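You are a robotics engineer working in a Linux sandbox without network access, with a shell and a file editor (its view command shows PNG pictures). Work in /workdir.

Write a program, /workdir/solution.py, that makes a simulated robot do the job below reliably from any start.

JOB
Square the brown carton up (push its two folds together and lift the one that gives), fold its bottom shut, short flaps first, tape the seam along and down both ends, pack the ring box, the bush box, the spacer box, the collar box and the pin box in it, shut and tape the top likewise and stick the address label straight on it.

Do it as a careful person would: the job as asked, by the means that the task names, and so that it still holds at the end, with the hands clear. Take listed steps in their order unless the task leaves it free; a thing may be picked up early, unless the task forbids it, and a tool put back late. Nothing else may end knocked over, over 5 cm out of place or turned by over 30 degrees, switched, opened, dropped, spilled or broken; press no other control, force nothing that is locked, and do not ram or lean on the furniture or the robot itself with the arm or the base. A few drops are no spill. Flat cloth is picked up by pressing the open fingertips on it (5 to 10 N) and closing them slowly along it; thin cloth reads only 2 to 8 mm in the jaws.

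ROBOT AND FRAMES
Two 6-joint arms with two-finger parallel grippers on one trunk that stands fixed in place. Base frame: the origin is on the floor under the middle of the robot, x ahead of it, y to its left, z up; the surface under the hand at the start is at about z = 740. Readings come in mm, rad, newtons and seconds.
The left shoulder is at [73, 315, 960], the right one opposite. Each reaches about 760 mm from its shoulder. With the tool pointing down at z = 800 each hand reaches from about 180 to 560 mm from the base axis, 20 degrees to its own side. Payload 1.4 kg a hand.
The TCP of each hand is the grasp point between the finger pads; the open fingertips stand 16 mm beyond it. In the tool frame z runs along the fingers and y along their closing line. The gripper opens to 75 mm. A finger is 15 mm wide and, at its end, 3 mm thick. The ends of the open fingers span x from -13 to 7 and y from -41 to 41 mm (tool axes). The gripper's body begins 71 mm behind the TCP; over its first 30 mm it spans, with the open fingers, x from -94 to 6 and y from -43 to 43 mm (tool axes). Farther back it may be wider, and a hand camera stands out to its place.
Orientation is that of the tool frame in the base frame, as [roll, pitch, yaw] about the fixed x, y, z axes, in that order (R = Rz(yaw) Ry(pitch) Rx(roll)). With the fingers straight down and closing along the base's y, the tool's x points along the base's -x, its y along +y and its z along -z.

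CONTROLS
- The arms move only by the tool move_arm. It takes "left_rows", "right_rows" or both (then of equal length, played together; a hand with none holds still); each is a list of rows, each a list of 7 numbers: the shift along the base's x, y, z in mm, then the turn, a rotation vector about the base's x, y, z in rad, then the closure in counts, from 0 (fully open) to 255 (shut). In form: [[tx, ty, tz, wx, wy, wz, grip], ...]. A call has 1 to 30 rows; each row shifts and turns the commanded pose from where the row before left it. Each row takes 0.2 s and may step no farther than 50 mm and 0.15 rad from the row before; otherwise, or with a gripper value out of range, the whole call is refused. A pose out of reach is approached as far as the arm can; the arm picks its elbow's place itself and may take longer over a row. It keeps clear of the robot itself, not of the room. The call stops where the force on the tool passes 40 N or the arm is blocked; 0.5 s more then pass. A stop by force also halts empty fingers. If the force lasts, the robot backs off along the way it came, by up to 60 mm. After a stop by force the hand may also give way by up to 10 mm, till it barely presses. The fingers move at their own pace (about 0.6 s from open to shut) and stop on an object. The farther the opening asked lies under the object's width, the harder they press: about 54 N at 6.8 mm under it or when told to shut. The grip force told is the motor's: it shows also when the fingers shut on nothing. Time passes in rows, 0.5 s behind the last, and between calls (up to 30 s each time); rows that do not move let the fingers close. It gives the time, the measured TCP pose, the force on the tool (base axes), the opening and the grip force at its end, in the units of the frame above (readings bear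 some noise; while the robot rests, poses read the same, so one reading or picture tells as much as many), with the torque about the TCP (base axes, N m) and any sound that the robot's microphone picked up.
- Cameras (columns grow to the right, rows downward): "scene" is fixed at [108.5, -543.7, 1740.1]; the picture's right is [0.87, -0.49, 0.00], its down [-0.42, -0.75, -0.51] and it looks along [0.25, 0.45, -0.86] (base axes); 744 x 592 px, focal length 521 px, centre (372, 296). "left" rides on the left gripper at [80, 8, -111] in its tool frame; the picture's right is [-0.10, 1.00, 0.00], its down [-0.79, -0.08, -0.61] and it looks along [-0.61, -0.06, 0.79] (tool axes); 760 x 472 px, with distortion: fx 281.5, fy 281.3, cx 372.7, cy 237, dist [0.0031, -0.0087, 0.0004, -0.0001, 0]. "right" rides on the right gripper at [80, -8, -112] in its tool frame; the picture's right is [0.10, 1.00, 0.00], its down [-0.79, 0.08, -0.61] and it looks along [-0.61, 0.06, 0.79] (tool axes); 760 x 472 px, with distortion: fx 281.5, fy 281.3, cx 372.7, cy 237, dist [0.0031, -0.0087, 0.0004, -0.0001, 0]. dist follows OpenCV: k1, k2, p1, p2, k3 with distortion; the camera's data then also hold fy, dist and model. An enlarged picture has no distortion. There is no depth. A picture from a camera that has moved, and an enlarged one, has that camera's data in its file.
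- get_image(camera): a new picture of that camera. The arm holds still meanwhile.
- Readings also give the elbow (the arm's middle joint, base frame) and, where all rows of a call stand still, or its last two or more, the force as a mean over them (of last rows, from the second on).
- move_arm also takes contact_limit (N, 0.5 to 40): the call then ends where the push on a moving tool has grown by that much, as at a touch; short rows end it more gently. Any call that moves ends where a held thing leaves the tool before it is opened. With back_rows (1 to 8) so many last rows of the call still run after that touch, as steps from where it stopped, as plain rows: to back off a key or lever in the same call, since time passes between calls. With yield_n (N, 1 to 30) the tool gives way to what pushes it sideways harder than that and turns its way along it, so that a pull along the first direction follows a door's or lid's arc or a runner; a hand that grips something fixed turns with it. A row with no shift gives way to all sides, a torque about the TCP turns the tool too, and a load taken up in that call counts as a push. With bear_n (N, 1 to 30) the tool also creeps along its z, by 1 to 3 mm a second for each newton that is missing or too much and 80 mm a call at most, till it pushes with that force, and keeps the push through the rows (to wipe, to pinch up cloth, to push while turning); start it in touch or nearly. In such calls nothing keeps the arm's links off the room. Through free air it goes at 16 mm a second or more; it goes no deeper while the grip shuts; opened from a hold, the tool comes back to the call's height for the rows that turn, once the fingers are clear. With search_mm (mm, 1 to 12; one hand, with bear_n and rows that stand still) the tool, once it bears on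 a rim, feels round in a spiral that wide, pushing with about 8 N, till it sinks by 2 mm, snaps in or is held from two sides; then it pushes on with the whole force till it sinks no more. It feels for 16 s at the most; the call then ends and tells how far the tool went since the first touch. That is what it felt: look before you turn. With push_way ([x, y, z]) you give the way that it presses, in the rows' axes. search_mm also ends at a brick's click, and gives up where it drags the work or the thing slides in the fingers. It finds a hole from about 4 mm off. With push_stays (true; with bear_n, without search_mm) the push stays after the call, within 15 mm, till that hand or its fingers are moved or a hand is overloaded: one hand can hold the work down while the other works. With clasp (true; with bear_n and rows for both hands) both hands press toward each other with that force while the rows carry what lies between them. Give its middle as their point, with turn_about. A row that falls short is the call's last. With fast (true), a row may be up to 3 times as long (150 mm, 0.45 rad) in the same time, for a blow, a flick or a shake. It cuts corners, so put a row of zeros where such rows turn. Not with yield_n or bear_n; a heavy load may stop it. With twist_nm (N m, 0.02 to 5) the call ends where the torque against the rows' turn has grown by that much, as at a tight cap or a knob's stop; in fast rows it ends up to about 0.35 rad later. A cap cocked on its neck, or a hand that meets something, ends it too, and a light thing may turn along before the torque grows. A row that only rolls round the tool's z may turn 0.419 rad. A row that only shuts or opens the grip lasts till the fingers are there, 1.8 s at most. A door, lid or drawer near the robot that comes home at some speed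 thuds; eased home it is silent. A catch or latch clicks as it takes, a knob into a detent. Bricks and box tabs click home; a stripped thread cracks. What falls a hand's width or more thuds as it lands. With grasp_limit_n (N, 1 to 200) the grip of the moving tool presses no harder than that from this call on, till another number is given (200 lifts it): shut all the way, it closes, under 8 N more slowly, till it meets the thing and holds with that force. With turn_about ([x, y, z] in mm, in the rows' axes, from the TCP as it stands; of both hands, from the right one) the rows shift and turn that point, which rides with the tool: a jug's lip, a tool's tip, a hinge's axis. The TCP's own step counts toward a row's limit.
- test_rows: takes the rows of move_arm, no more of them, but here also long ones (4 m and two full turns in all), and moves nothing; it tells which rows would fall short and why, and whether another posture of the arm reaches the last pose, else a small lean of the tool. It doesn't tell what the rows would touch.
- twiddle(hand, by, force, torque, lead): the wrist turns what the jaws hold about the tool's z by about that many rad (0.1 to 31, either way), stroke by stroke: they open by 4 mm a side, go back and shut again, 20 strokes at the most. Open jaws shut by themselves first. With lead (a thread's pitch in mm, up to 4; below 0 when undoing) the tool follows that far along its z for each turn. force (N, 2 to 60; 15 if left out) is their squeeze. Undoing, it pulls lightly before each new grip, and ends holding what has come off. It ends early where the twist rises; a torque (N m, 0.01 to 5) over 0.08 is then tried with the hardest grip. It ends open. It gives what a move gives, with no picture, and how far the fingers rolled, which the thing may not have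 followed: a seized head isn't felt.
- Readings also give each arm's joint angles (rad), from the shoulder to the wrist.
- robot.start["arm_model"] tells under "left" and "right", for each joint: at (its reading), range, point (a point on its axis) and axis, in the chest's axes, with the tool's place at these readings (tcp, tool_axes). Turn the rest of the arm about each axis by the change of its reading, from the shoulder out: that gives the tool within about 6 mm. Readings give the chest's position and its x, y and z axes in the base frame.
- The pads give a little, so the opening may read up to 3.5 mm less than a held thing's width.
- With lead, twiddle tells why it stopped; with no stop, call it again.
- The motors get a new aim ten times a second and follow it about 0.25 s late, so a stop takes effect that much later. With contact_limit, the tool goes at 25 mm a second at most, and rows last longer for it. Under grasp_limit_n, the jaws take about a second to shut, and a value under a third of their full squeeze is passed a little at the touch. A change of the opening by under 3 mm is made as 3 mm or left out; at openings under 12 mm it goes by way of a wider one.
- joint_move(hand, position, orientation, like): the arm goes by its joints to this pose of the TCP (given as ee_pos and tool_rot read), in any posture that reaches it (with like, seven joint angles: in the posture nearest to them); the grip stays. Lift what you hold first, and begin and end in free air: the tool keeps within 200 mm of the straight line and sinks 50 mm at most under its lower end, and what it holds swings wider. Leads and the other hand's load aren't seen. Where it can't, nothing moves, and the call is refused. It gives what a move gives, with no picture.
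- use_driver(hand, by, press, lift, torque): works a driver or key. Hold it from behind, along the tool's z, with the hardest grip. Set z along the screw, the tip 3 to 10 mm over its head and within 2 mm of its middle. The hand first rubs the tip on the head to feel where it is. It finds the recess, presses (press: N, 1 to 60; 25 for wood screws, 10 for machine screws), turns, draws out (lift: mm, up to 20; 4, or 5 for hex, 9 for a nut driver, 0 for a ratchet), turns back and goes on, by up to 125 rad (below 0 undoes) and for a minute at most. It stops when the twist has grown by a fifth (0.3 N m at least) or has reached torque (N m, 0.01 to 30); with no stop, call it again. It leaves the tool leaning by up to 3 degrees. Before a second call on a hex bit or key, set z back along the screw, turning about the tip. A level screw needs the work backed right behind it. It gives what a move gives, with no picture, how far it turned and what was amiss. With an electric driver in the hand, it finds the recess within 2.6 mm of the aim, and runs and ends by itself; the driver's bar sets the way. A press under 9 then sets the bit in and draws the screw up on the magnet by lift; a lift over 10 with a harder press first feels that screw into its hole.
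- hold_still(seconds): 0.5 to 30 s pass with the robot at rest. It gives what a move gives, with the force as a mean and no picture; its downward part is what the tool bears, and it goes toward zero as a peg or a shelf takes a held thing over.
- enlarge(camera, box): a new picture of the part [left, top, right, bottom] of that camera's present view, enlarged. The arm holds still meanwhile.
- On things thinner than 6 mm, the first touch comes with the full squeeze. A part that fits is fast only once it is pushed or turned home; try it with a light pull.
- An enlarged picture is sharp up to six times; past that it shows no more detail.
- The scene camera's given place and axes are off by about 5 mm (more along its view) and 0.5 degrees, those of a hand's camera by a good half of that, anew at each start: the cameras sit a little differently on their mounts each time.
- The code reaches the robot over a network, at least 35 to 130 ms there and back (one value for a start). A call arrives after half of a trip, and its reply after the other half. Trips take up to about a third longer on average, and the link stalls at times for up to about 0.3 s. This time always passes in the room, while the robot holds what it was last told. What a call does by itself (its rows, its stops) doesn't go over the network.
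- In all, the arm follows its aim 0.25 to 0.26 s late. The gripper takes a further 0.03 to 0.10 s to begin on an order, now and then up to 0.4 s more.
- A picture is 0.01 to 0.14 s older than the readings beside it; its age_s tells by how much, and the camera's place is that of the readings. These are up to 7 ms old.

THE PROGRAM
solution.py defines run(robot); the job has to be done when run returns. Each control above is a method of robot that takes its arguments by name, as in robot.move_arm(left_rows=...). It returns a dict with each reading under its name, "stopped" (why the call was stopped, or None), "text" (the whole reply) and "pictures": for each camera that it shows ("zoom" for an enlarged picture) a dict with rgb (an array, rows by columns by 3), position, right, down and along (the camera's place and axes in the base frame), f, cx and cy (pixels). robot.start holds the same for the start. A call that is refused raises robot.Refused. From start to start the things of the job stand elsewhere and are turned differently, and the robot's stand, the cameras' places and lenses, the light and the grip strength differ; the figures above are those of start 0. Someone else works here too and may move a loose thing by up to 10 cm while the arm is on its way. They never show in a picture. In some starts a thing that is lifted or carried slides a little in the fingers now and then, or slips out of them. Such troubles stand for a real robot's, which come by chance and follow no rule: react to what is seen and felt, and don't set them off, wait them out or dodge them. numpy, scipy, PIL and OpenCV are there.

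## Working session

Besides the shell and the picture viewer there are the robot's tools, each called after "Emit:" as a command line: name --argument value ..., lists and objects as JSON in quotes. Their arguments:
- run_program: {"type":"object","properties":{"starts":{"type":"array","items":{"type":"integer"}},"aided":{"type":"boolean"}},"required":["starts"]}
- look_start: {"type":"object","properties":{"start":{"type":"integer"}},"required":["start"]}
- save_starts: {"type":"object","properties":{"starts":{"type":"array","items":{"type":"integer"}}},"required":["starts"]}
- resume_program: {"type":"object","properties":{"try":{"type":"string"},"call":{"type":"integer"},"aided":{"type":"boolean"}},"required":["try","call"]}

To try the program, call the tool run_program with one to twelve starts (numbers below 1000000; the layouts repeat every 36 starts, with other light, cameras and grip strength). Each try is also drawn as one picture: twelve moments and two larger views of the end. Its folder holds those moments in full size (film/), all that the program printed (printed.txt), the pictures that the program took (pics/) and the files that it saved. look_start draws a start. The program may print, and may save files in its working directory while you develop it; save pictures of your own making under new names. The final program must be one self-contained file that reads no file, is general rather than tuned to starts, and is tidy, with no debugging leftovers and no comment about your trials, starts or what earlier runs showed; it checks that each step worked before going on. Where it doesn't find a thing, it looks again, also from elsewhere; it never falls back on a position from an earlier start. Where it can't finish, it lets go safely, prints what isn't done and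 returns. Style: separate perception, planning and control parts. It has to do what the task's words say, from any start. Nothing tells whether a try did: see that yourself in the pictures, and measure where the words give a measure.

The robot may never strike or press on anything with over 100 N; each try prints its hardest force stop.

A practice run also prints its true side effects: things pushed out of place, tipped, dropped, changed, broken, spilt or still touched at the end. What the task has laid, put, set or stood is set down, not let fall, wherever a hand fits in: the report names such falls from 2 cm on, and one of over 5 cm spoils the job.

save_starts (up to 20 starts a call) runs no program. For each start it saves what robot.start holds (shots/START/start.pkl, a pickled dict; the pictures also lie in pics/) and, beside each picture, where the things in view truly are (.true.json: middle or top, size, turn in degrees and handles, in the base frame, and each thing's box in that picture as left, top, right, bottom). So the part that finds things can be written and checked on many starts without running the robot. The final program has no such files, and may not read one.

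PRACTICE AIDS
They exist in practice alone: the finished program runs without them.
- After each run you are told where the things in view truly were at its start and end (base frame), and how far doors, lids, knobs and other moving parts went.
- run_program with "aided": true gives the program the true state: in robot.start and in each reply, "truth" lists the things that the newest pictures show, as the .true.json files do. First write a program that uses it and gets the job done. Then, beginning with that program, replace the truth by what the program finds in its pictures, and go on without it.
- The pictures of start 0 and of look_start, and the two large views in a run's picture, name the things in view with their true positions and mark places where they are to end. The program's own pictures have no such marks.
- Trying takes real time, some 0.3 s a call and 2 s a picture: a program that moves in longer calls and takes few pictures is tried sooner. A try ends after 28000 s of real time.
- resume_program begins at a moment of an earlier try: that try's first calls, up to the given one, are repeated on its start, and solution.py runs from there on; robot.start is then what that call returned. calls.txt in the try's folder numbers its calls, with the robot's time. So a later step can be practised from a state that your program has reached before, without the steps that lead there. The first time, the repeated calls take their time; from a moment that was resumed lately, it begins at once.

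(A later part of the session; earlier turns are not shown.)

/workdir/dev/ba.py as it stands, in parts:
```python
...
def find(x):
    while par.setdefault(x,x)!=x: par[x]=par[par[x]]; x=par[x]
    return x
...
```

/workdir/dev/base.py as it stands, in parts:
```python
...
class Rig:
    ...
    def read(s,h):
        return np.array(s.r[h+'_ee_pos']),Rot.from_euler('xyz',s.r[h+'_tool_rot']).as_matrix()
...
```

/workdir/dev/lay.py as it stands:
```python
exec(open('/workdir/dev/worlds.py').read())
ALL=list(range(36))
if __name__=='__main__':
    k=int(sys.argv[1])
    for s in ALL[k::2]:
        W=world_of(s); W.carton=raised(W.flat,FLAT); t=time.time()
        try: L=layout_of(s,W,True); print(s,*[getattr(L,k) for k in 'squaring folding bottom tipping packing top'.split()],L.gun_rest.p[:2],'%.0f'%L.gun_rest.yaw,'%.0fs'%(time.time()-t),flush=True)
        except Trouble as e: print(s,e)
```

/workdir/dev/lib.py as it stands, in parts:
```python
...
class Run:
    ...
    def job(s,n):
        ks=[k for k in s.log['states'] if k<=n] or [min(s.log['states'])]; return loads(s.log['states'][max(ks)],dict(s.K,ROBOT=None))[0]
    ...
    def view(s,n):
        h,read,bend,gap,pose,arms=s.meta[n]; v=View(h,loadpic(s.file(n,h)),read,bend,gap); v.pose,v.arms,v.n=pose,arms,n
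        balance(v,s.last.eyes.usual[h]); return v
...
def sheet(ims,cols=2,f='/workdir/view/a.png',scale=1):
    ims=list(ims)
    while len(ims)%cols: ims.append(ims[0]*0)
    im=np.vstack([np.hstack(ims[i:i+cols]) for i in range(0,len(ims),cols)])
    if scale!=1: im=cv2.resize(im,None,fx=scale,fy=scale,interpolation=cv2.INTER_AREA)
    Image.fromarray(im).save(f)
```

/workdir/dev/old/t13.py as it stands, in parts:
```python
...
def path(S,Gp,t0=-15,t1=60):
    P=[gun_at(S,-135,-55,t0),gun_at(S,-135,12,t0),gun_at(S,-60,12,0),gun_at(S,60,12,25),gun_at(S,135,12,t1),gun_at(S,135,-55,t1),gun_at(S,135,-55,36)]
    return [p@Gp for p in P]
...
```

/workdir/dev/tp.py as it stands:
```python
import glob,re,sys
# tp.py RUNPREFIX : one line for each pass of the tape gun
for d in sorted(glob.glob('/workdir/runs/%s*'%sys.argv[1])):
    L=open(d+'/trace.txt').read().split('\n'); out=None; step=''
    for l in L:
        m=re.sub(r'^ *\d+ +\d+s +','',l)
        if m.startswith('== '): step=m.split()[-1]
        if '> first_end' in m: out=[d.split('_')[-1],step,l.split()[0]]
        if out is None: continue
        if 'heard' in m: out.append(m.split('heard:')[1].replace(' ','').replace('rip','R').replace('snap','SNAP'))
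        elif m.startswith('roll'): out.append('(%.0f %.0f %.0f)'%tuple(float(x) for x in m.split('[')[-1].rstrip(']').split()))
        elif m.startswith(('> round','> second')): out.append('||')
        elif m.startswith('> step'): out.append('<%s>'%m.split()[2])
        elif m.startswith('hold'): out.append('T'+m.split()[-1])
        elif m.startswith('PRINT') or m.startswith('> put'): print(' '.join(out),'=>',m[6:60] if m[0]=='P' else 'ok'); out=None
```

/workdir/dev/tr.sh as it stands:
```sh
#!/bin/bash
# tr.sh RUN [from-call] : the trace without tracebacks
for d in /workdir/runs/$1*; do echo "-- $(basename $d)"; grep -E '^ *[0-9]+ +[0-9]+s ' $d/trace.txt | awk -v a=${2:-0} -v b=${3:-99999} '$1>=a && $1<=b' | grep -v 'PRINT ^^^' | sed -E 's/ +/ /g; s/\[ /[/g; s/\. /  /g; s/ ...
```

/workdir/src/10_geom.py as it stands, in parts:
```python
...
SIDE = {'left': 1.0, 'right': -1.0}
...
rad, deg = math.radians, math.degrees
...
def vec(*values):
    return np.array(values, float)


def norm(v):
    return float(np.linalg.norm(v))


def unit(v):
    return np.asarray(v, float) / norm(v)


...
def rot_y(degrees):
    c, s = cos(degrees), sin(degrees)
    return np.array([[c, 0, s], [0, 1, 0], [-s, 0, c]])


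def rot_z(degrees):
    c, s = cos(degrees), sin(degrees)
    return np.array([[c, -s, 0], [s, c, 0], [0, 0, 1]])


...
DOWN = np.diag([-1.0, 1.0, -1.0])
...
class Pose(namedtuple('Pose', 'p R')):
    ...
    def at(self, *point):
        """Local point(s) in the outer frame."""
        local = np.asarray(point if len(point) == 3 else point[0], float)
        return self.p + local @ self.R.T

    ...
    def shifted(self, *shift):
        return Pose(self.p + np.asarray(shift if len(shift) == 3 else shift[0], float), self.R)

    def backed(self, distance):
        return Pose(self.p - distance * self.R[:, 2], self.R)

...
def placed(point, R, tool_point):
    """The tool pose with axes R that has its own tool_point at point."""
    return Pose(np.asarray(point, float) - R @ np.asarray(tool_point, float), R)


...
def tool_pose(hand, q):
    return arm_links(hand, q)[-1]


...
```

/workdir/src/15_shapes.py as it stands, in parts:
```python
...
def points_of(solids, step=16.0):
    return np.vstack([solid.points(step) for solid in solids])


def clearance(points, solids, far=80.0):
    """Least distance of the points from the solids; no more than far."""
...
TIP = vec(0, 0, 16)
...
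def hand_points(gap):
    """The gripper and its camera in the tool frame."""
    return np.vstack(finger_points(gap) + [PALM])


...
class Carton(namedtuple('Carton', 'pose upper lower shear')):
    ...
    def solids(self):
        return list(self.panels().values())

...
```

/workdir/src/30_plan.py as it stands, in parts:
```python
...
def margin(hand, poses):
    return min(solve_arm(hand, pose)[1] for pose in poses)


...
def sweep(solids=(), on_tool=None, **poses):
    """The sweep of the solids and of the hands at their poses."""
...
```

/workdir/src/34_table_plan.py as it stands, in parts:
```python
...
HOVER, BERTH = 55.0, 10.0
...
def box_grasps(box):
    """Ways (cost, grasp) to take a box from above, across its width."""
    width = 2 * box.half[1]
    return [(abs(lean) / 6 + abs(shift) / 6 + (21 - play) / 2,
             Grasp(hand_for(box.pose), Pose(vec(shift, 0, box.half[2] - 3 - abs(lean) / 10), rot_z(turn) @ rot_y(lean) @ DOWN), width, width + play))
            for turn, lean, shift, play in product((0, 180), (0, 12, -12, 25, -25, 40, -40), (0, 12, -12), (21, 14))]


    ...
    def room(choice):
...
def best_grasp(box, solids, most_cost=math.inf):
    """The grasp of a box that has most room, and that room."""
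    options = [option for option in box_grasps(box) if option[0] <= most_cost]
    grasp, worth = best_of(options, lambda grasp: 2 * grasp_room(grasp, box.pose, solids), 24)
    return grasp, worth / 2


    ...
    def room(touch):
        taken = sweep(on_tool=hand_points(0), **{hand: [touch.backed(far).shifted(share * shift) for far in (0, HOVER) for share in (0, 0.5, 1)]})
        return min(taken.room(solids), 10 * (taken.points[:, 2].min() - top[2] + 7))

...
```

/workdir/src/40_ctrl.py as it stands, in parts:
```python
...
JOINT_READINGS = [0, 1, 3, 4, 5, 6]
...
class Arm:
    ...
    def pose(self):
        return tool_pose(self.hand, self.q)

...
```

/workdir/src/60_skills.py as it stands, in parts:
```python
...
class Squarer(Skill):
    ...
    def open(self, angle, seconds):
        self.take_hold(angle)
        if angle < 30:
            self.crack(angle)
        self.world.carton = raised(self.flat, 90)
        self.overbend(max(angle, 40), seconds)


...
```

```bash
cd /workdir; export OMP_NUM_THREADS=1; (timeout 570 python3 dev/mock.py 0 0 15 24 25 26 27 28 29 30 32 33 34 35 > /tmp/mockA.txt 2>&1 &) ; cat dev/fo.py | head -20; python3 dev/fo.py 097_start92 123 131 left | cut -c1-220; W=200 dev/tr.sh 094_start50 62 140 | grep -i "spacer\|draw" | cut -c1-200; W=200 dev/tr.sh 097_start92 173 500 | grep -i "spacer\|draw\|collar" | cut -c1-200
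```

```text
exec(open('/workdir/dev/lib.py').read())
r=Run(sys.argv[1])
for n in range(int(sys.argv[2]),int(sys.argv[3])+1):
    c=r.calls.get(n)
    if c and c[1]=='move_arm': print(n,*['%s F%s g%.0f e%s q%s'%(h[0],vec(*c[2][h+'_force']),c[2][h+'_finger_gap'],c[3][h][1]-c[3][h][0],np.degrees(np.array(c[2][h+'_joint angles'])[JOINT_READINGS]).round().astype(int)) for h in (sys.argv[4:] or SIDE)])
123 l F[-11.8   6.1   2.9] g0 e[-1.7  0.1 -0. ] q[24 65 65 -4 87 85]
124 l F[-13.2   6.7   3.1] g0 e[ 0.1 -1.2  1.7] q[25 65 65 -4 87 85]
125 l F[-9.9  3.5  2.1] g0 e[ 0.5 -0.6 -0.1] q[24 66 64 -4 87 85]
126 l F[-14.    6.5   3.5] g0 e[-1.   0.3  1.7] q[24 69 60 -3 87 85]
127 l F[-11.7   5.1   9.7] g0 e[-6.8  2.9 -6.9] q[24 70 59 -1 87 85]
128 l F[-2.   4.7  4.1] g0 e[-26.3  -1.5 -29.1] q[38 70 62  0 94 92]
129 l F[ 9.3 -5.3 -4. ] g0 e[-3.4 -2.  -2.2] q[38 55 80 -9 97 93]
130 l F[ 9.9 -6.4 -3.8] g0 e[-2.7 -2.4 -0.4] q[38 55 80 -9 97 93]
 62 78s flat [462.2 104.8 740 ] 26.4 gun [446.1 -334.4 769 ] 11.380529484120915 label [654.2 363.2 815 ] {'ring box': array([439.2, 290 ]), 'bush box': array([390.8, 441 ]), 'spacer box': array([705.4
 105 174s spacer box [701.9 177.2 755 ] 58 err [-4.7 3.2 0 ] -6.5 tilt 0
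 105 174s > draw left lean 38 gap 0 [701.9 177.2 755 ]/58 [601.5 233.9 755 ]/64
 114 186s spacer box [601.3 235.9 755 ] 69 err [0.1 0.1 0 ] -0.0 tilt 0
 118 194s spacer box [603.6 234.4 755 ] 70 err [2.4 -1.4 0 ] 1.0 tilt 0
 130 211s spacer box [601.3 235.9 755 ] 70 err [0.1 -0.8 0 ] 0.3 tilt 0
 130 211s > draw left lean 10 gap 0 [601.3 235.9 755 ]/70 [603.6 264.4 755 ]/70
 139 221s spacer box [606 268.8 755 ] 71 err [1.6 -1.1 0 ] -0.3 tilt 0
 173 291s spacer box [666.6 -23.8 755 ] 3 err [0.4 11.1 0 ] -0.2 tilt 0
 178 303s spacer box [663.5 -37.5 755 ] 3 err [-2.8 -2.6 0 ] -0.9 tilt 0
 182 313s collar box [643.5 170.5 756 ] 167 err [0.6 -0.3 0 ] -0.5 tilt 0
 182 313s > draw left lean 25 gap 0 [643.5 170.5 756 ]/167 [613.6 122.1 756 ]/167
 191 324s collar box [617.5 120.8 756 ] 168 err [2 -0.7 0 ] -0.1 tilt 0
 195 331s collar box [612.2 119.2 756 ] 168 err [-3.2 -2.3 0 ] -0.1 tilt 0
```

```bash
cd /workdir; cat > /tmp/a.py <<'EOF'
exec(open('/workdir/dev/lib.py').read())
r=Run('097_start92'); ks=[k for k in sorted(r.meta) if 116<=k<=145]; print(ks)
sheet([r.view(k).rgb for k in ks[:6]],3,scale=0.66)
EOF
python3 /tmp/a.py
```

```text
[118, 122, 131, 134, 139, 144]
```

View /workdir/view/a.png

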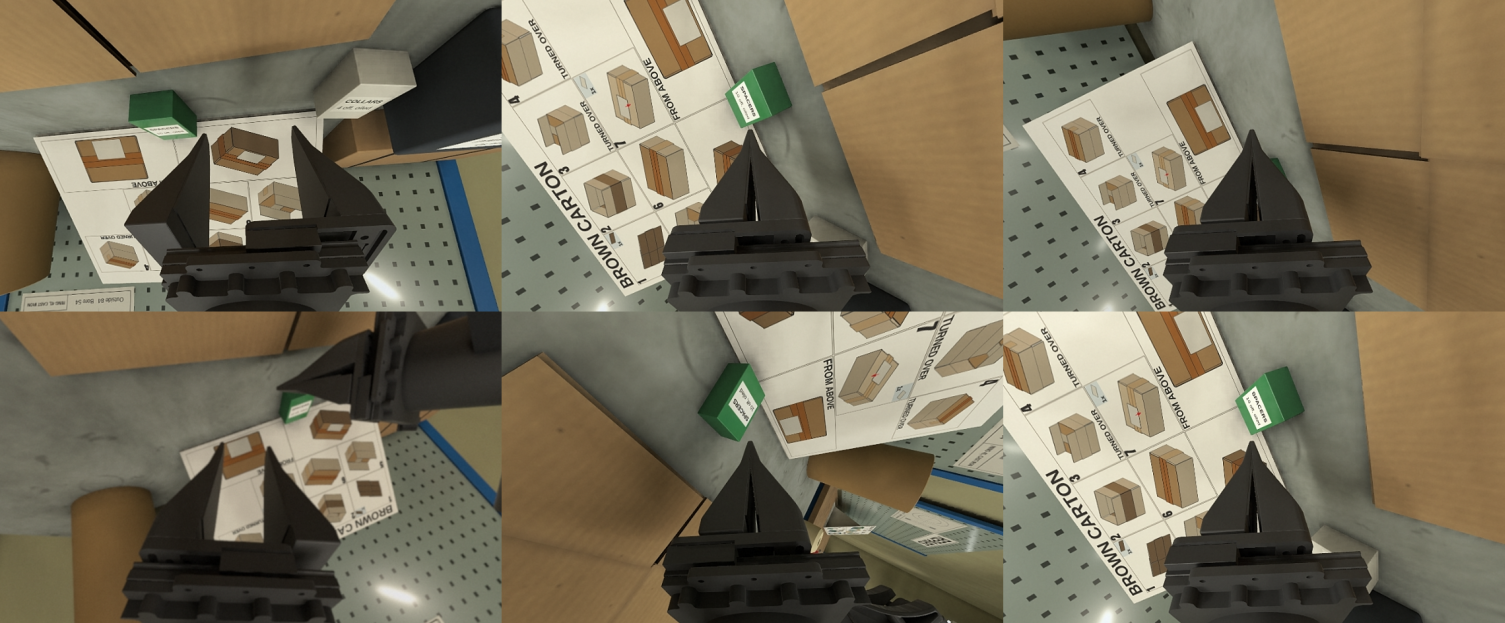

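```bash
cd /workdir; export OMP_NUM_THREADS=1; grep -n "^BOXES" -A3 src/*.py; cat > /tmp/a.py <<'EOF'
exec(open('/workdir/dev/lib.py').read())
def report(tag,W,name):
    box=W.boxes[name]; S=W.solids(name); print(tag,box.pose.p,'%.0f'%box.pose.yaw)
    global hand_for
    keep=hand_for
    for hand in SIDE:
        hand_for=lambda p: hand
        g,r=best_grasp(box,S); print('  ',hand,'grasp room %.0f lean %.0f'%(r,deg(math.acos(-g.hold.R[2,2]))), 'margins',[round(max(margin(hand,[box.pose@gr.hold]) for c,gr in box_grasps(box) if abs(deg(math.acos(-gr.hold.R[2,2]))-l)<1)) for l in (0,12,25,40)])
        top=box.pose.at(0,0,box.half[2])
        print('      touch',[(lean,round(max(sweep(on_tool=hand_points(0),**{hand:[placed(top,rot_z(way)@rot_y(-lean)@DOWN@rot_z(spin),TIP).backed(f) for f in (0,HOVER)]}).room(S) for way in range(0,360,30) for spin in range(0,360,45)))) for lean in (10,25,38,50)])
        out=[]
        for way in range(90,300,30):
            row=[]
            for far in (30,55,85,120,160):
                shift=rot_z(way)@vec(far,0,0); stops=[box._replace(pose=box.pose.shifted(s*shift)) for s in (.25,.5,.75,1)]
                least=clearance(points_of(stops),S)+4
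                row.append('%3.0f/%4.0f'%(least,best_grasp(stops[-1],S,4.5)[1]) if least>0 else '%3.0f/   -'%least)
            out.append('      %3d '%way+' '.join(row))
        if hand=='left' or box.pose.p[1]<50: print('\n'.join(out))
    hand_for=keep
r=Run('097_start103'); report('103 early',r.job(135).world,'spacer box'); report('103 late',r.job(450).world,'spacer box')
r=Run('097_start92'); report('92 early',r.job(122).world,'spacer box')
EOF
python3 /tmp/a.py
```

```text
src/24_things.py:7:BOXES = {'ring box': ('blue', (72, 54, 40)), 'bush box': ('yellow', (70, 48, 34)), 'spacer box': ('green', (66, 46, 30)),
src/24_things.py-8-         'collar box': ('white', (64, 50, 32)), 'pin box': ('red', (70, 40, 28))}
src/24_things.py-9-BENCH = (vec(190, -660), vec(760, 660))        # where things are looked for
src/24_things.py-10-
103 early [704.5 169.7 755. ] 122
   left grasp room -48 lean 40 margins [-57, -37, -17, -11]
      touch [(10, -74), (25, -5), (38, 33), (50, 33)]
       90  -1/   - -15/   - -26/   - -26/   - -26/   -
      120   6/ -51 -11/   - -26/   - -26/   - -26/   -
      150  20/ -42  14/ -38   8/ -32   1/ -17   1/ -10
      180  28/ -46  23/ -46   2/ -20   2/   4   2/   4
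      210  32/ -50  25/ -53   2/ -52   2/   0   2/  -1
      240  32/ -52  33/ -58  20/ -64   2/ -72   2/ -82
      270  22/ -78  14/ -82  14/ -89  14/-100  18/-117
   right grasp room -461 lean 12 margins [-174, -173, -173, -173]
      touch [(10, -294), (25, -191), (38, -128), (50, -75)]
103 late [704.5 169.7 755. ] 122
   left grasp room -48 lean 40 margins [-57, -37, -17, -11]
      touch [(10, -74), (25, -5), (38, 29), (50, 21)]
       90  -1/   - -15/   - -26/   - -26/   - -26/   -
      120   6/ -51 -11/   - -26/   - -26/   - -26/   -
      150  20/ -42  14/ -38   8/ -32   1/ -17   1/ -10
      180  28/ -46  30/ -46  33/ -20  35/   0  38/  -2
      210  32/ -50  36/ -53  42/ -52  48/  10  18/  -2
      240  32/ -52  33/ -58  34/ -64  37/ -72  38/ -82
      270  22/ -78  14/ -82  14/ -89  14/-100  18/-117
   right grasp room -461 lean 12 margins [-174, -173, -173, -173]
      touch [(10, -294), (25, -191), (38, -128), (50, -75)]
92 early [669.3 -26.9 755. ] 3
   left grasp room -89 lean 25 margins [-73, -46, -28, -28]
      touch [(10, -128), (25, -36), (38, 6), (50, 35)]
       90   5/ -97   5/-100   5/-106   5/-111  -8/   -
      120   8/ -94  11/ -95   2/ -77   2/ -29   2/   1
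      150  11/ -88   2/ -88   2/ -57   2/  -2   2/   0
      180  12/ -87   2/ -81   2/ -77   2/ -33   2/  -2
      210  11/ -84   2/ -79   2/ -72   2/ -63   2/ -52
      240   8/ -90  11/ -97   3/-108   3/-123   2/-144
      270   5/-114   5/-140   5/-172   5/-212   5/-259
   right grasp room -37 lean 40 margins [-54, -38, -38, -6]
      touch [(10, -92), (25, -20), (38, 33), (50, 34)]
       90   5/-108   5/-106   5/-102   5/-138  -8/   -
      120   8/-107  11/-101   2/ -94   2/ -88   2/ -79
      150  11/-108   2/-103   2/ -79   2/ -55   2/ -30
      180  12/-106   2/ -70   2/ -27   2/  -2   2/  -1
      210  11/-101   2/ -60   2/  -2   2/  -2   2/  -1
      240   8/-110  11/ -76   3/ -37   3/   9   2/  -0
      270   5/-121   5/-114   5/ -97   5/ -80   5/ -65
```

```bash
cd /workdir; export OMP_NUM_THREADS=1; cat > /tmp/a.py <<'EOF'
exec(open('/workdir/dev/lib.py').read())
import re
for d in sorted(glob.glob('/workdir/runs/0[89]*_start*')):
    if not os.path.exists(d+'/trace.txt'): continue
    L=open(d+'/trace.txt').read().split('\n'); r=None
    for i,l in enumerate(L):
        if '> draw' in l:
            r=r or Run(d.split('/')[-1]); n=int(l.split()[0]); hand='left' if 'left' in l else 'right'
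            cs=[r.calls[k] for k in range(n+1,n+9) if k in r.calls and r.calls[k][1]=='move_arm']
            far=[k for k in range(1,len(cs)) if norm((cs[k][3][hand][0]-cs[k-1][3][hand][0])[:2])>25 and abs((cs[k][3][hand][0]-cs[k-1][3][hand][0])[2])<1]
            if not far: print(d[-11:],'?'); continue
            k=far[0]; q=np.degrees(np.array(cs[k-1][2][hand+'_joint angles'])[JOINT_READINGS]); R=tool_pose(hand,q).R; mv=cs[k][3][hand][0]-cs[k-1][3][hand][0]
            nxt=next((x for x in L[i+1:] if ' box [' in x),'')
            print(d[-11:],n,l.split('draw')[1][:100],'| down in tool',-R[2]*10,'move in tool',R.T@unit(mv)*10,'e',cs[k-1][3][hand][1]-cs[k-1][3][hand][0],cs[k][3][hand][1]-cs[k][3][hand][0],'->',nxt[nxt.find('['):][:22])
EOF
python3 /tmp/a.py | sed 's/  */ /g' | cut -c1-260; cat /tmp/mockA.txt | cut -c1-300
```

```text
092_start13 121 left lean 10 gap 0 [402.9 470.3 756. ]/6 [388.5 443.7 756. ]/6 | down in tool [ 1.9 -0. 9.8] move in tool [ 4.5 -8.9 -0.9] e [-4.3 -1.6 -3. ] [-5.9 -3.6 -2.2] -> [388.1 444.3 756. ] 7 
092_start14 105 left lean 38 gap 0 [703.4 175.8 755. ]/65 [600.5 235.2 755. ]/64 | down in tool [-0.3 -6.3 7.7] move in tool [ 4.6 -7. -5.5] e [-5.7 -1.4 -3.1] [-2.6 -0.1 -1.9] -> [594.1 237.3 755. ] 60
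092_start16 84 left lean 10 gap 0 [409.7 295. 756. ]/83 [379.4 295.5 756. ]/82 | down in tool [ 0. -2. 9.8] move in tool [ 0.6 -9.8 -2. ] e [-6.4 -0.1 -4.1] [-8. 1.2 -3.1] -> [378.1 296.9 756. ] 82
092_start18 123 left lean 25 gap 0 [650.5 204.1 755. ]/142 [622.5 155.7 755. ]/143 | down in tool [ 0.3 -4.3 9. ] move in tool [-8.5 -4.9 -2. ] e [-6.9 -1.1 -4.6] [-5. -3.7 -3.8] -> [625. 153.5 755. ] 14
092_start30 117 left lean 10 gap 0 [432.8 386.8 760. ]/82 [384.1 413.8 760. ]/81 | down in tool [ 0.4 -1.5 9.9] move in tool [ 5.4 -8.3 -1.5] e [-8. -1.3 -4.5] [-4.5 -2.9 -3.8] -> [390. 410.5 760. ] 82
093_start13 120 left lean 10 gap 0 [403.7 469.8 756. ]/6 [403.8 439.5 756. ]/6 | down in tool [1.9 0.1 9.8] move in tool [ 4.9 -8.7 -0.9] e [-3.1 -1.4 -2.9] [-3.2 -2.6 -2.7] -> [403.1 442. 756. ] 6 
093_start30 118 left lean 10 gap 0 [432.8 387. 760. ]/81 [384.1 414. 760. ]/81 | down in tool [ 0.4 -1.5 9.9] move in tool [ 5.3 -8.3 -1.5] e [-7.7 -0.3 -4.1] [-6.3 -2.5 -3.9] -> [388.7 409.8 760. ] 82
093_start35 102 left lean 10 gap 0 [468.1 324.2 755. ]/133 [420.4 352.5 755. ]/133 | down in tool [ 1.3 -1.6 9.8] move in tool [ 9.6 -2.2 -1.7] e [-0.9 -1.4 0.6] [-1.6 1.4 1. ] -> [420.2 354.5 755. ] 13
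094_start50 105 left lean 38 gap 0 [701.9 177.2 755. ]/58 [601.5 233.9 755. ]/64 | down in tool [-0.3 -6.3 7.8] move in tool [ 3.3 -7.4 -5.8] e [-8.7 -1.3 -2.9] [-2.1 0. -0.7] -> [601.3 235.9 755. ] 69
094_start50 130 left lean 10 gap 0 [601.3 235.9 755. ]/70 [603.6 264.4 755. ]/70 | down in tool [-0.1 -2.1 9.8] move in tool [10. 0. 0.1] e [-4.2 -0.7 -1.7] [-2.3 3.9 -1. ] -> [606. 268.8 755. ] 71
094_start52 84 left lean 10 gap 0 [410.7 298.1 756. ]/82 [362.1 325.4 756. ]/81 | down in tool [-0.1 -1.9 9.8] move in tool [ 5.1 -8.4 -1.6] e [-7.9 0.3 -3.9] [-11.3 -0.3 -3.6] -> [361.3 323.4 756. ] 83
094_start52 435 left lean 10 gap 0 [219.5 309.4 757. ]/91 [250.5 308.7 757. ]/92 | down in tool [ 0.6 -1.4 9.9] move in tool [-4.9 -8.7 -1. ] e [ 0.6 0. -1. ] [14.4 0.6 -2. ] -> [259.1 308.6 757. ] 99
094_start66 120 left lean 10 gap 0 [433.4 387.7 760. ]/81 [384.9 414.9 760. ]/81 | down in tool [ 0.5 -1.5 9.9] move in tool [ 5.3 -8.3 -1.6] e [-7. -2.3 -3.9] [-6.8 -2.4 -2.8] -> [387.1 413.4 760. ] 82
97_start105 122 left lean 25 gap 0 [615. 422.6 756. ]/46 [538.6 465.7 756. ]/46 | down in tool [0.1 4.4 9. ] move in tool [-8.8 4.4 -2. ] e [-6. -2.1 -6.7] [-4.4 0.9 -4.2] -> [539.2 467.7 756. ] 47
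097_start92 122 left lean 50 gap 0 [669.3 -26.9 755. ]/3 [ 604.4 -127.5 755. ]/2 | down in tool [0.4 7.8 6.2] move in tool [10. -0. -0.7] e [-6.8 2.9 -6.9] [-26.3 -1.5 -29.1] -> [658.6 -32.9 755. ] -1
097_start92 144 left lean 50 gap 0 [665.2 -29. 755. ]/3 [ 608.3 -128.9 755. ]/3 | down in tool [0.4 7.8 6.2] move in tool [10. -0.4 -0.1] e [-6.8 1.3 -6.1] [ -7.6 30.6 -25.3] -> [666.3 -31.4 755. ] 3 
097_start92 157 left lean 50 gap 0 [666.3 -31.4 755. ]/3 [ 605.2 -132.9 755. ]/3 | down in tool [0.4 7.9 6.2] move in tool [10. -0.3 -0.3] e [-5.3 1.8 -5.5] [-10.9 25.4 -30.9] -> [656.5 -37.8 755. ] -0
097_start92 182 left lean 25 gap 0 [643.5 170.5 756. ]/167 [613.6 122.1 756. ]/167 | down in tool [-0.2 -4.6 8.9] move in tool [-8.6 -4.4 -2.4] e [-7. -0.6 -6.9] [-4.4 -2.5 -5.6] -> [617.5 120.8 756. ] 16
097_start96 120 right lean 10 gap 0 [ 423.5 -479.9 754. ]/154 [ 409. -455. 754.]/154 | down in tool [-1.6 -1.7 9.7] move in tool [ 2.7 -9.5 -1.3] e [-3.9 -0.1 -2.7] [-3.5 0.6 -2.5] -> [ 410.7 -455. 754. ]
097_start97 101 left lean 10 gap 0 [618.2 329.6 755. ]/165 [601.3 303.5 755. ]/164 | down in tool [ 0.6 -2.2 9.7] move in tool [-8.7 -5. -0.5] e [-3.2 -0.4 -3.1] [-6.2 -2.9 -2.5] -> [598.9 301.2 755. ] 16
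097_start97 114 left lean 25 gap 0 [540.2 469.3 756. ]/99 [491.8 495.8 756. ]/99 | down in tool [-0.3 4.6 8.9] move in tool [-8.1 5.1 -2.9] e [-4.2 -1.4 -1.3] [-0.4 0.4 -0.3] -> [485.9 494.7 756. ] 10
15 0 moves 834 cpu 39 [10, 2, 3, 5, 4, 1, 1, 1, 1, 2, 1, 5, 2, 1, 0] []
24 0 moves 787 cpu 39 [3, 2, 10, 5, 4, 1, 2, 1, 1, 1, 1, 5, 1, 1, 0] []
25 0 moves 792 cpu 30 [3, 2, 3, 4, 3, 1, 1, 1, 1, 1, 1, 4, 1, 2, 0] ["REACH right -13.1 in ['mock', 'attempt', 'square_up', 'drag', 'move']", "REACH right -12.8 in ['mock', 'attempt', 'square_up', 'drag', 'move']"]
```

```bash
cd /workdir; W=200 dev/tr.sh 097_start97 135 200 | cut -c1-330 | head -24; W=200 dev/tr.sh 097_start100 770 830 | cut -c1-200 | grep -v "roll\|test every\|heard" | head -24; python3 dev/tp.py 097 | grep -v "=> ok" | cut -c1-400
```

```text
-- 097_start97
 135 225s !! reach right [542 -11.4 764.7] [30.8 84.8 13.8 69.5 90.9 4.1] -13.9
 142 236s carton [485.7 -121.1 2.6] z 746 up 0.00 shear -87.3 l=-1 r=0 n=-0 f=0 fit 0.79 moved [15.7 5.9 2.6] | bb=0 fb=0 lb=0 rb=0 ft=0 lt=0 bw=178 lw=2 rw=2 0.2s
 142 236s > take_hold 2.0
 148 247s squeeze 2.0 0 [-0.5 0.5 -1.6] [0.3 -0.3 -4.5]
 149 249s squeeze 2.0 0 [-0.1 0.3 -1.7] [-0.9 -9.3 -5.2]
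 149 249s > crack 2.0
 150 251s squeeze 2.0 8 [-1.6 -1.6 -1.8] [-1.7 6.1 -5 ]
 151 252s squeeze 9 12 [-1.1 -2.1 -1 ] [0.8 5.2 4.8]
 152 254s squeeze 10 17 [-1.4 -2.8 -1.1] [0.6 5.7 6.9]
 153 255s squeeze 10 23 [-1.1 -2.7 -0.7] [-2.2 5.3 4.1]
 154 256s squeeze 12 7 [-0.8 -1.6 -1.2] [-1.6 4.4 2.8]
 155 258s squeeze 40.0 5.5 [0.2 2.1 -1.4] [2.3 -17.5 -1.9]
 155 258s > overbend 40 7.0
 156 260s !! stopped stopped in row 6 (right hand): the force on the tool passed its limit at 40 N (the readings are from after the stop); the commanded pose is now the measured one ('left', array([2.
 156 260s PRINT square the carton up: stopped in row 6 (right hand): the force on the tool passed its limit at 40 N (the readings are from after the stop); the commanded pose is now the measured one
 156 260s > recover
 163 268s carton [483.5 -81.3 1.4] z 754 up 0.00 shear -82.6 l=-1 r=0 n=-0 f=0 fit 0.92 moved [-1.5 25.4 -1.3] err [-0.2 2.8 0.1] | bb=0 fb=0 lb=-0 rb=0 bt=0 bw=174 lw=6 rw=6 0.3s
 163 268s > drag 
 173 283s carton [471 -127.1 -2.4] z 748 up 0.00 shear -86.5 l=-0 r=0 n=-0 f=-0 fit 0.78 moved [1 -0.1 -2.4] | bb=0 fb=0 lb=-0 rb=0 ft=0 lt=-0 bw=178 lw=2 rw=2 0.2s
 173 283s > take_hold 2.0
 179 293s squeeze 2.0 0 [-1.5 0.7 -2.3] [0.3 -0 -2.8]
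 180 295s squeeze 2.0 0 [-1.1 1.1 -1.4] [-0.6 -8.7 -4.6]
 180 295s > crack 2.0
-- 097_start100
 788 1474s > put right lean 0 gap 54 [350 -420 769.]/-100
 799 1493s carton [431.3 -97.4 33.4] z 792 up 1.00 shear 3.0 l=95 r=86 n=82 f=93 fit 0.91 moved [-2.8 -2.2 -1.2] err [-1.2 -0.7 0.2] | bb=90 rb=90 bt=90 ft=90 lt=90 rt=91 bw=92 rw=88 1.0s
 799 1493s tape share 1.00
 799 1493s tape share 1.00
 802 1500s tape share 1.00
 802 1500s == 13 stick the label on
 807 1513s address label [574.5 312.1 815 ] -2 err [-0.4 -4.7 0 ] -0.6 tilt 0
 807 1513s > peel
 819 1535s PRINT stick the label on: the label stayed on its feeder
 819 1535s > recover
 823 1540s carton [433 -95.2 33.3] z 793 up 1.00 shear 2.9 l=90 r=90 n=90 f=90 fit 0.94 moved [1.8 2.2 -0.1] err [0.5 1.5 0.5] | lb=90 bt=90 ft=90 lt=90 rt=91 bw=92 lw=88 rw=88 0.2s
start100 top 601 => tape the top: the tape gun has shifted in the fingers
start100 top 640 T90 (-136 -2 -57) R (-133 -1 -58) (-134 -1 -55) SNAP,R (-133 -1 -20) (-136 2 -20) || (-106 -2 19) R (-104 -7 13) (-105 -7 13) (-104 -7 13) R,R (-47 -10 13) R,SNAP,R,R (106 -8 13) || (148 1 -18) (141 -1 -17) (137 0 -18) (134 1 -18) R (136 1 -18) R (134 2 -53) (141 4 -55) SNAP (204 -0 55) => tape the top: the tape snapped on the way
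start105 bottom 261 T91 (-131 1 -59) (-134 0 -59) (-134 0 -59) R (-133 -1 -25) (-136 2 -23) || (-106 -2 16) R (-103 -2 6) (-104 -2 7) (-104 -3 6) R (-48 -5 7) R R,R,R (100 -4 9) || R (147 -1 -18) (138 -1 -18) => tape the bottom: out of reach
start105 bottom 355 T91 (-132 2 -57) (-134 0 -57) (-135 -0 -57) (-134 2 -25) (-136 2 -18) (-144 2 -20) <-8> (-146 1 -53) (-136 1 -58) (-135 0 -59) (-134 0 -59) (-133 1 -25) (-136 2 -18) (-145 1 -19) <16> (-145 -0 -53) (-135 1 -56) (-134 0 -56) (-134 -0 -56) R (-132 2 -24) (-137 2 -19) || (-103 -0 17) SNAP,R (-102 -2 9) (-103 -2 8) (-104 -2 8) R,R (-48 -6 9) SNAP (-197 -1 33) => tape the bottom: th
start105 bottom 468 T91 (-132 0 -56) (-134 0 -56) (-134 -0 -56) R (-134 0 -22) (-136 2 -17) || (-103 0 18) SNAP,R (-102 -1 8) (-103 -1 8) (-103 -1 8) R,R (-47 -4 8) SNAP (-199 1 34) => tape the bottom: the tape does not take
start105 bottom 539 T91 (-131 1 -56) (-134 1 -56) (-133 -0 -57) R (-133 2 -23) (-136 2 -19) || (-103 -0 17) SNAP,R (-104 -3 10) (-104 -3 9) (-104 -2 9) (-47 -4 10) SNAP (-199 0 34) => tape the bottom: the tape does not take
start105 bottom 611 T91 (-131 2 -57) (-136 1 -57) (-134 1 -58) (-132 1 -21) (-137 3 -20) (-145 3 -20) <-8> (-147 2 -53) (-136 0 -56) (-135 1 -57) (-134 1 -57) (-134 1 -23) (-136 2 -15) (-146 2 -22) <16> (-147 0 -53) (-135 0 -55) (-136 0 -55) (-134 1 -56) R (-132 2 -23) (-137 3 -19) || (-104 0 19) (-104 -0 9) (-104 0 7) (-104 -0 7) (-104 2 16) <-6> (-102 3 20) (-104 -0 7) (-104 -1 8) (-104 -0 7) (-
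start105 bottom 745 T91 (-131 2 -54) (-135 0 -56) (-135 0 -55) R (-134 1 -22) (-136 2 -17) || (-103 -0 19) R (-103 -1 9) (-104 -1 8) (-104 -0 8) R,R (-45 -4 9) R,R,R,R (105 -2 8) || (149 -0 -15) (141 -2 -12) (126 4 -17) => tape the bottom: stopped in row 3 (left hand): the arm
start87 top 633 => tape the top: stopped in row 30 (right hand): the arm 
start96 top 593 T90 (-135 -0 -56) R (-135 -1 -56) (-134 -1 -56) SNAP,R (-132 -0 -22) (-136 1 -20) || (-105 -1 17) R (-105 -6 13) (-106 -6 13) (-106 -6 13) R,R (-50 -10 14) R,R,SNAP (102 -12 16) || R (146 -2 -18) (138 -2 -15) (136 -1 -17) (134 -1 -17) R (135 -1 -17) R (134 2 -52) (138 1 -54) SNAP (201 -1 57) => tape the top: the tape snapped on the way
```

```bash
cd /workdir; python3 dev/tp.py 097 | grep "=> ok" | cut -c1-400; cat /tmp/mockA.txt | tail -n +4 | cut -c1-400
```

```text
start100 bottom 274 T91 (-132 1 -55) R (-135 1 -55) (-135 0 -55) R (-133 2 -22) (-136 4 -17) || (-105 0 20) R (-102 2 4) (-103 1 4) (-104 1 3) R,R (-45 -3 6) R,R,R,R (100 -0 8) || R (148 1 -15) (141 -0 -14) (130 3 -16) (132 2 -14) R (131 2 -15) R (130 4 -51) (139 3 -54) SNAP (203 -0 57) => ok
start100 top 731 T90 R (-135 0 -54) (-135 -0 -55) (-135 -1 -55) R (-132 2 -23) (-137 3 -19) || (-106 -2 19) R (-103 -1 8) (-103 -1 8) (-104 -1 7) R,R (-45 -5 7) R,R,R,R,R (102 -2 7) || (147 2 -17) (140 1 -16) (131 2 -15) (135 2 -16) R (135 2 -16) R,SNAP,R (133 1 -55) (137 4 -53) SNAP (201 1 55) => ok
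start103 bottom 256 T90 (-134 -1 -52) R (-135 -1 -54) (-133 -2 -54) R (-133 1 -20) (-138 -0 -13) || (-107 -0 21) R (-104 -1 7) (-104 -1 7) (-105 -2 7) R (-47 -5 8) R,R,R,R,R (100 -3 10) || (146 -1 -17) (142 -4 -14) (132 -0 -14) (133 -0 -14) R (127 0 -14) R (125 5 -54) (136 6 -56) SNAP (204 -2 58) => ok
start77 bottom 269 T90 (-131 1 -57) (-135 -0 -57) (-132 -1 -57) R (-132 1 -22) (-137 2 -19) || (-106 1 13) R (-104 -2 11) (-105 -2 10) (-105 -2 10) R,R (-50 -6 10) R,R,R,R (100 -5 11) || (146 1 -17) (140 0 -18) (133 2 -17) R (133 0 -18) (131 2 -19) R (129 4 -56) (138 2 -58) SNAP (201 0 56) => ok
start77 top 578 T91 (-135 4 -58) R (-134 3 -57) (-134 2 -57) SNAP,R (-133 3 -22) (-135 3 -19) || (-106 1 16) R (-105 -2 10) (-106 -2 10) (-106 -3 10) R,R (-48 -5 10) R,R,R,R (102 -2 9) || (145 3 -17) (140 0 -18) (135 2 -18) R (134 2 -18) (134 1 -18) R (134 0 -53) (137 3 -55) SNAP (200 2 56) => ok
start87 bottom 324 T90 (-133 -0 -55) (-134 -1 -57) (-132 -2 -56) R (-133 1 -24) (-137 2 -17) || (-105 -1 15) R (-105 -4 14) (-105 -4 12) (-106 -4 12) R,R (-49 -6 12) R,R,R,R (100 -6 12) || (147 -1 -16) (140 -0 -16) (132 1 -16) (133 1 -16) R (129 3 -17) R (127 5 -54) (139 4 -56) SNAP (203 0 56) => ok
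start87 top 670 T90 (-132 3 -58) R (-134 2 -58) (-134 2 -57) SNAP,R (-132 2 -21) (-137 1 -18) || (-106 -1 18) R (-104 -3 10) (-104 -3 10) (-105 -3 10) R (-47 -6 11) R,R,R,R (100 -5 11) || (145 1 -16) (137 1 -17) R (130 2 -16) (134 2 -17) (134 2 -16) R (135 0 -51) (138 4 -53) SNAP (201 1 57) => ok
start92 bottom 331 T90 (-133 -0 -56) (-136 -1 -55) (-132 0 -54) R (-132 0 -20) (-136 2 -20) || (-103 -2 20) R (-103 -2 9) (-104 -2 9) (-104 -2 9) R,R (-46 -5 9) R,R,R,R (102 -4 11) || (148 -1 -14) (141 -1 -14) (132 1 -14) (132 0 -13) R (130 1 -14) R (128 4 -52) (140 4 -56) SNAP (202 -1 58) => ok
start96 bottom 267 T91 (-131 0 -56) (-134 -0 -56) (-134 -0 -56) R (-133 2 -24) (-136 2 -18) || (-103 -1 18) R (-103 -3 11) (-102 -3 10) (-103 -3 10) R,R (-47 -7 12) R,R,R,R (101 -6 12) || (148 -0 -16) (141 -1 -16) (133 2 -17) (130 2 -17) R (130 3 -18) R (129 5 -56) (138 4 -56) SNAP (203 -1 56) => ok
start96 top 684 T90 (-135 0 -56) R (-134 -2 -56) (-135 -2 -56) SNAP,R (-134 0 -23) (-136 2 -19) || (-106 0 16) R (-104 -2 10) (-105 -3 10) (-105 -2 9) R,R (-49 -9 10) R,R,R,R (99 -9 12) || (145 -1 -18) (138 -1 -17) (134 -1 -18) (133 -1 -18) R (135 -0 -19) R (134 1 -52) SNAP,R (137 0 -52) SNAP (200 -1 55) => ok
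start97 bottom 297 T90 (-137 -1 -55) (-135 1 -57) (-134 1 -57) R (-134 2 -22) (-136 4 -17) || (-104 1 18) R (-104 -3 12) (-105 -3 12) (-105 -3 12) R,R (-52 -7 13) R,R,R,R (101 -6 14) || (148 -0 -17) (140 0 -16) (134 0 -16) R (135 0 -16) (130 1 -16) R (127 4 -55) (139 6 -59) SNAP (201 0 57) => ok
start97 top 630 T90 (-136 -2 -53) R (-134 -2 -53) (-133 -2 -54) SNAP,R (-134 2 -21) (-136 -0 -13) || (-106 -2 22) (-103 -2 10) R (-103 -2 10) (-104 -3 10) R,R (-45 -6 10) R,R,R,R (105 -3 10) || (149 -0 -14) (142 -1 -15) (134 -0 -15) R (135 0 -15) (134 -0 -14) R (132 2 -49) (141 4 -52) SNAP (202 0 58) => ok
26 0 moves 835 cpu 37 [5, 3, 3, 5, 3, 1, 2, 1, 1, 2, 1, 5, 1, 3, 0] []
27 0 moves 805 cpu 38 [6, 3, 3, 5, 4, 1, 1, 1, 1, 2, 1, 5, 1, 3, 0] []
```

```bash
cd /workdir; ls; wc -l src/*.py; cat /tmp/mockA.txt | tail -40; ps aux | grep -c mock
```

```text
bak
dev
pics
runs
shots
solution.py
src
start0
view
   210 src/10_geom.py
   257 src/15_shapes.py
   182 src/20_views.py
   230 src/22_fitting.py
   177 src/24_things.py
   137 src/26_carton.py
    30 src/28_world.py
   143 src/30_plan.py
   290 src/32_carton_plan.py
   236 src/34_table_plan.py
   267 src/40_ctrl.py
   119 src/50_moves.py
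   175 src/55_eyes.py
   481 src/60_skills.py
   383 src/70_job.py
  3317 total
15 0 moves 834 cpu 39 [10, 2, 3, 5, 4, 1, 1, 1, 1, 2, 1, 5, 2, 1, 0] []
24 0 moves 787 cpu 39 [3, 2, 10, 5, 4, 1, 2, 1, 1, 1, 1, 5, 1, 1, 0] []
25 0 moves 792 cpu 30 [3, 2, 3, 4, 3, 1, 1, 1, 1, 1, 1, 4, 1, 2, 0] ["REACH right -13.1 in ['mock', 'attempt', 'square_up', 'drag', 'move']", "REACH right -12.8 in ['mock', 'attempt', 'square_up', 'drag', 'move']"]
26 0 moves 835 cpu 37 [5, 3, 3, 5, 3, 1, 2, 1, 1, 2, 1, 5, 1, 3, 0] []
27 0 moves 805 cpu 38 [6, 3, 3, 5, 4, 1, 1, 1, 1, 2, 1, 5, 1, 3, 0] []
28 0 moves 796 cpu 40 [10, 3, 3, 5, 4, 1, 2, 1, 2, 1, 1, 5, 1, 1, 0] []
29 0 moves 823 cpu 36 [10, 2, 3, 5, 3, 1, 2, 1, 1, 1, 1, 4, 1, 1, 0] []
3
```

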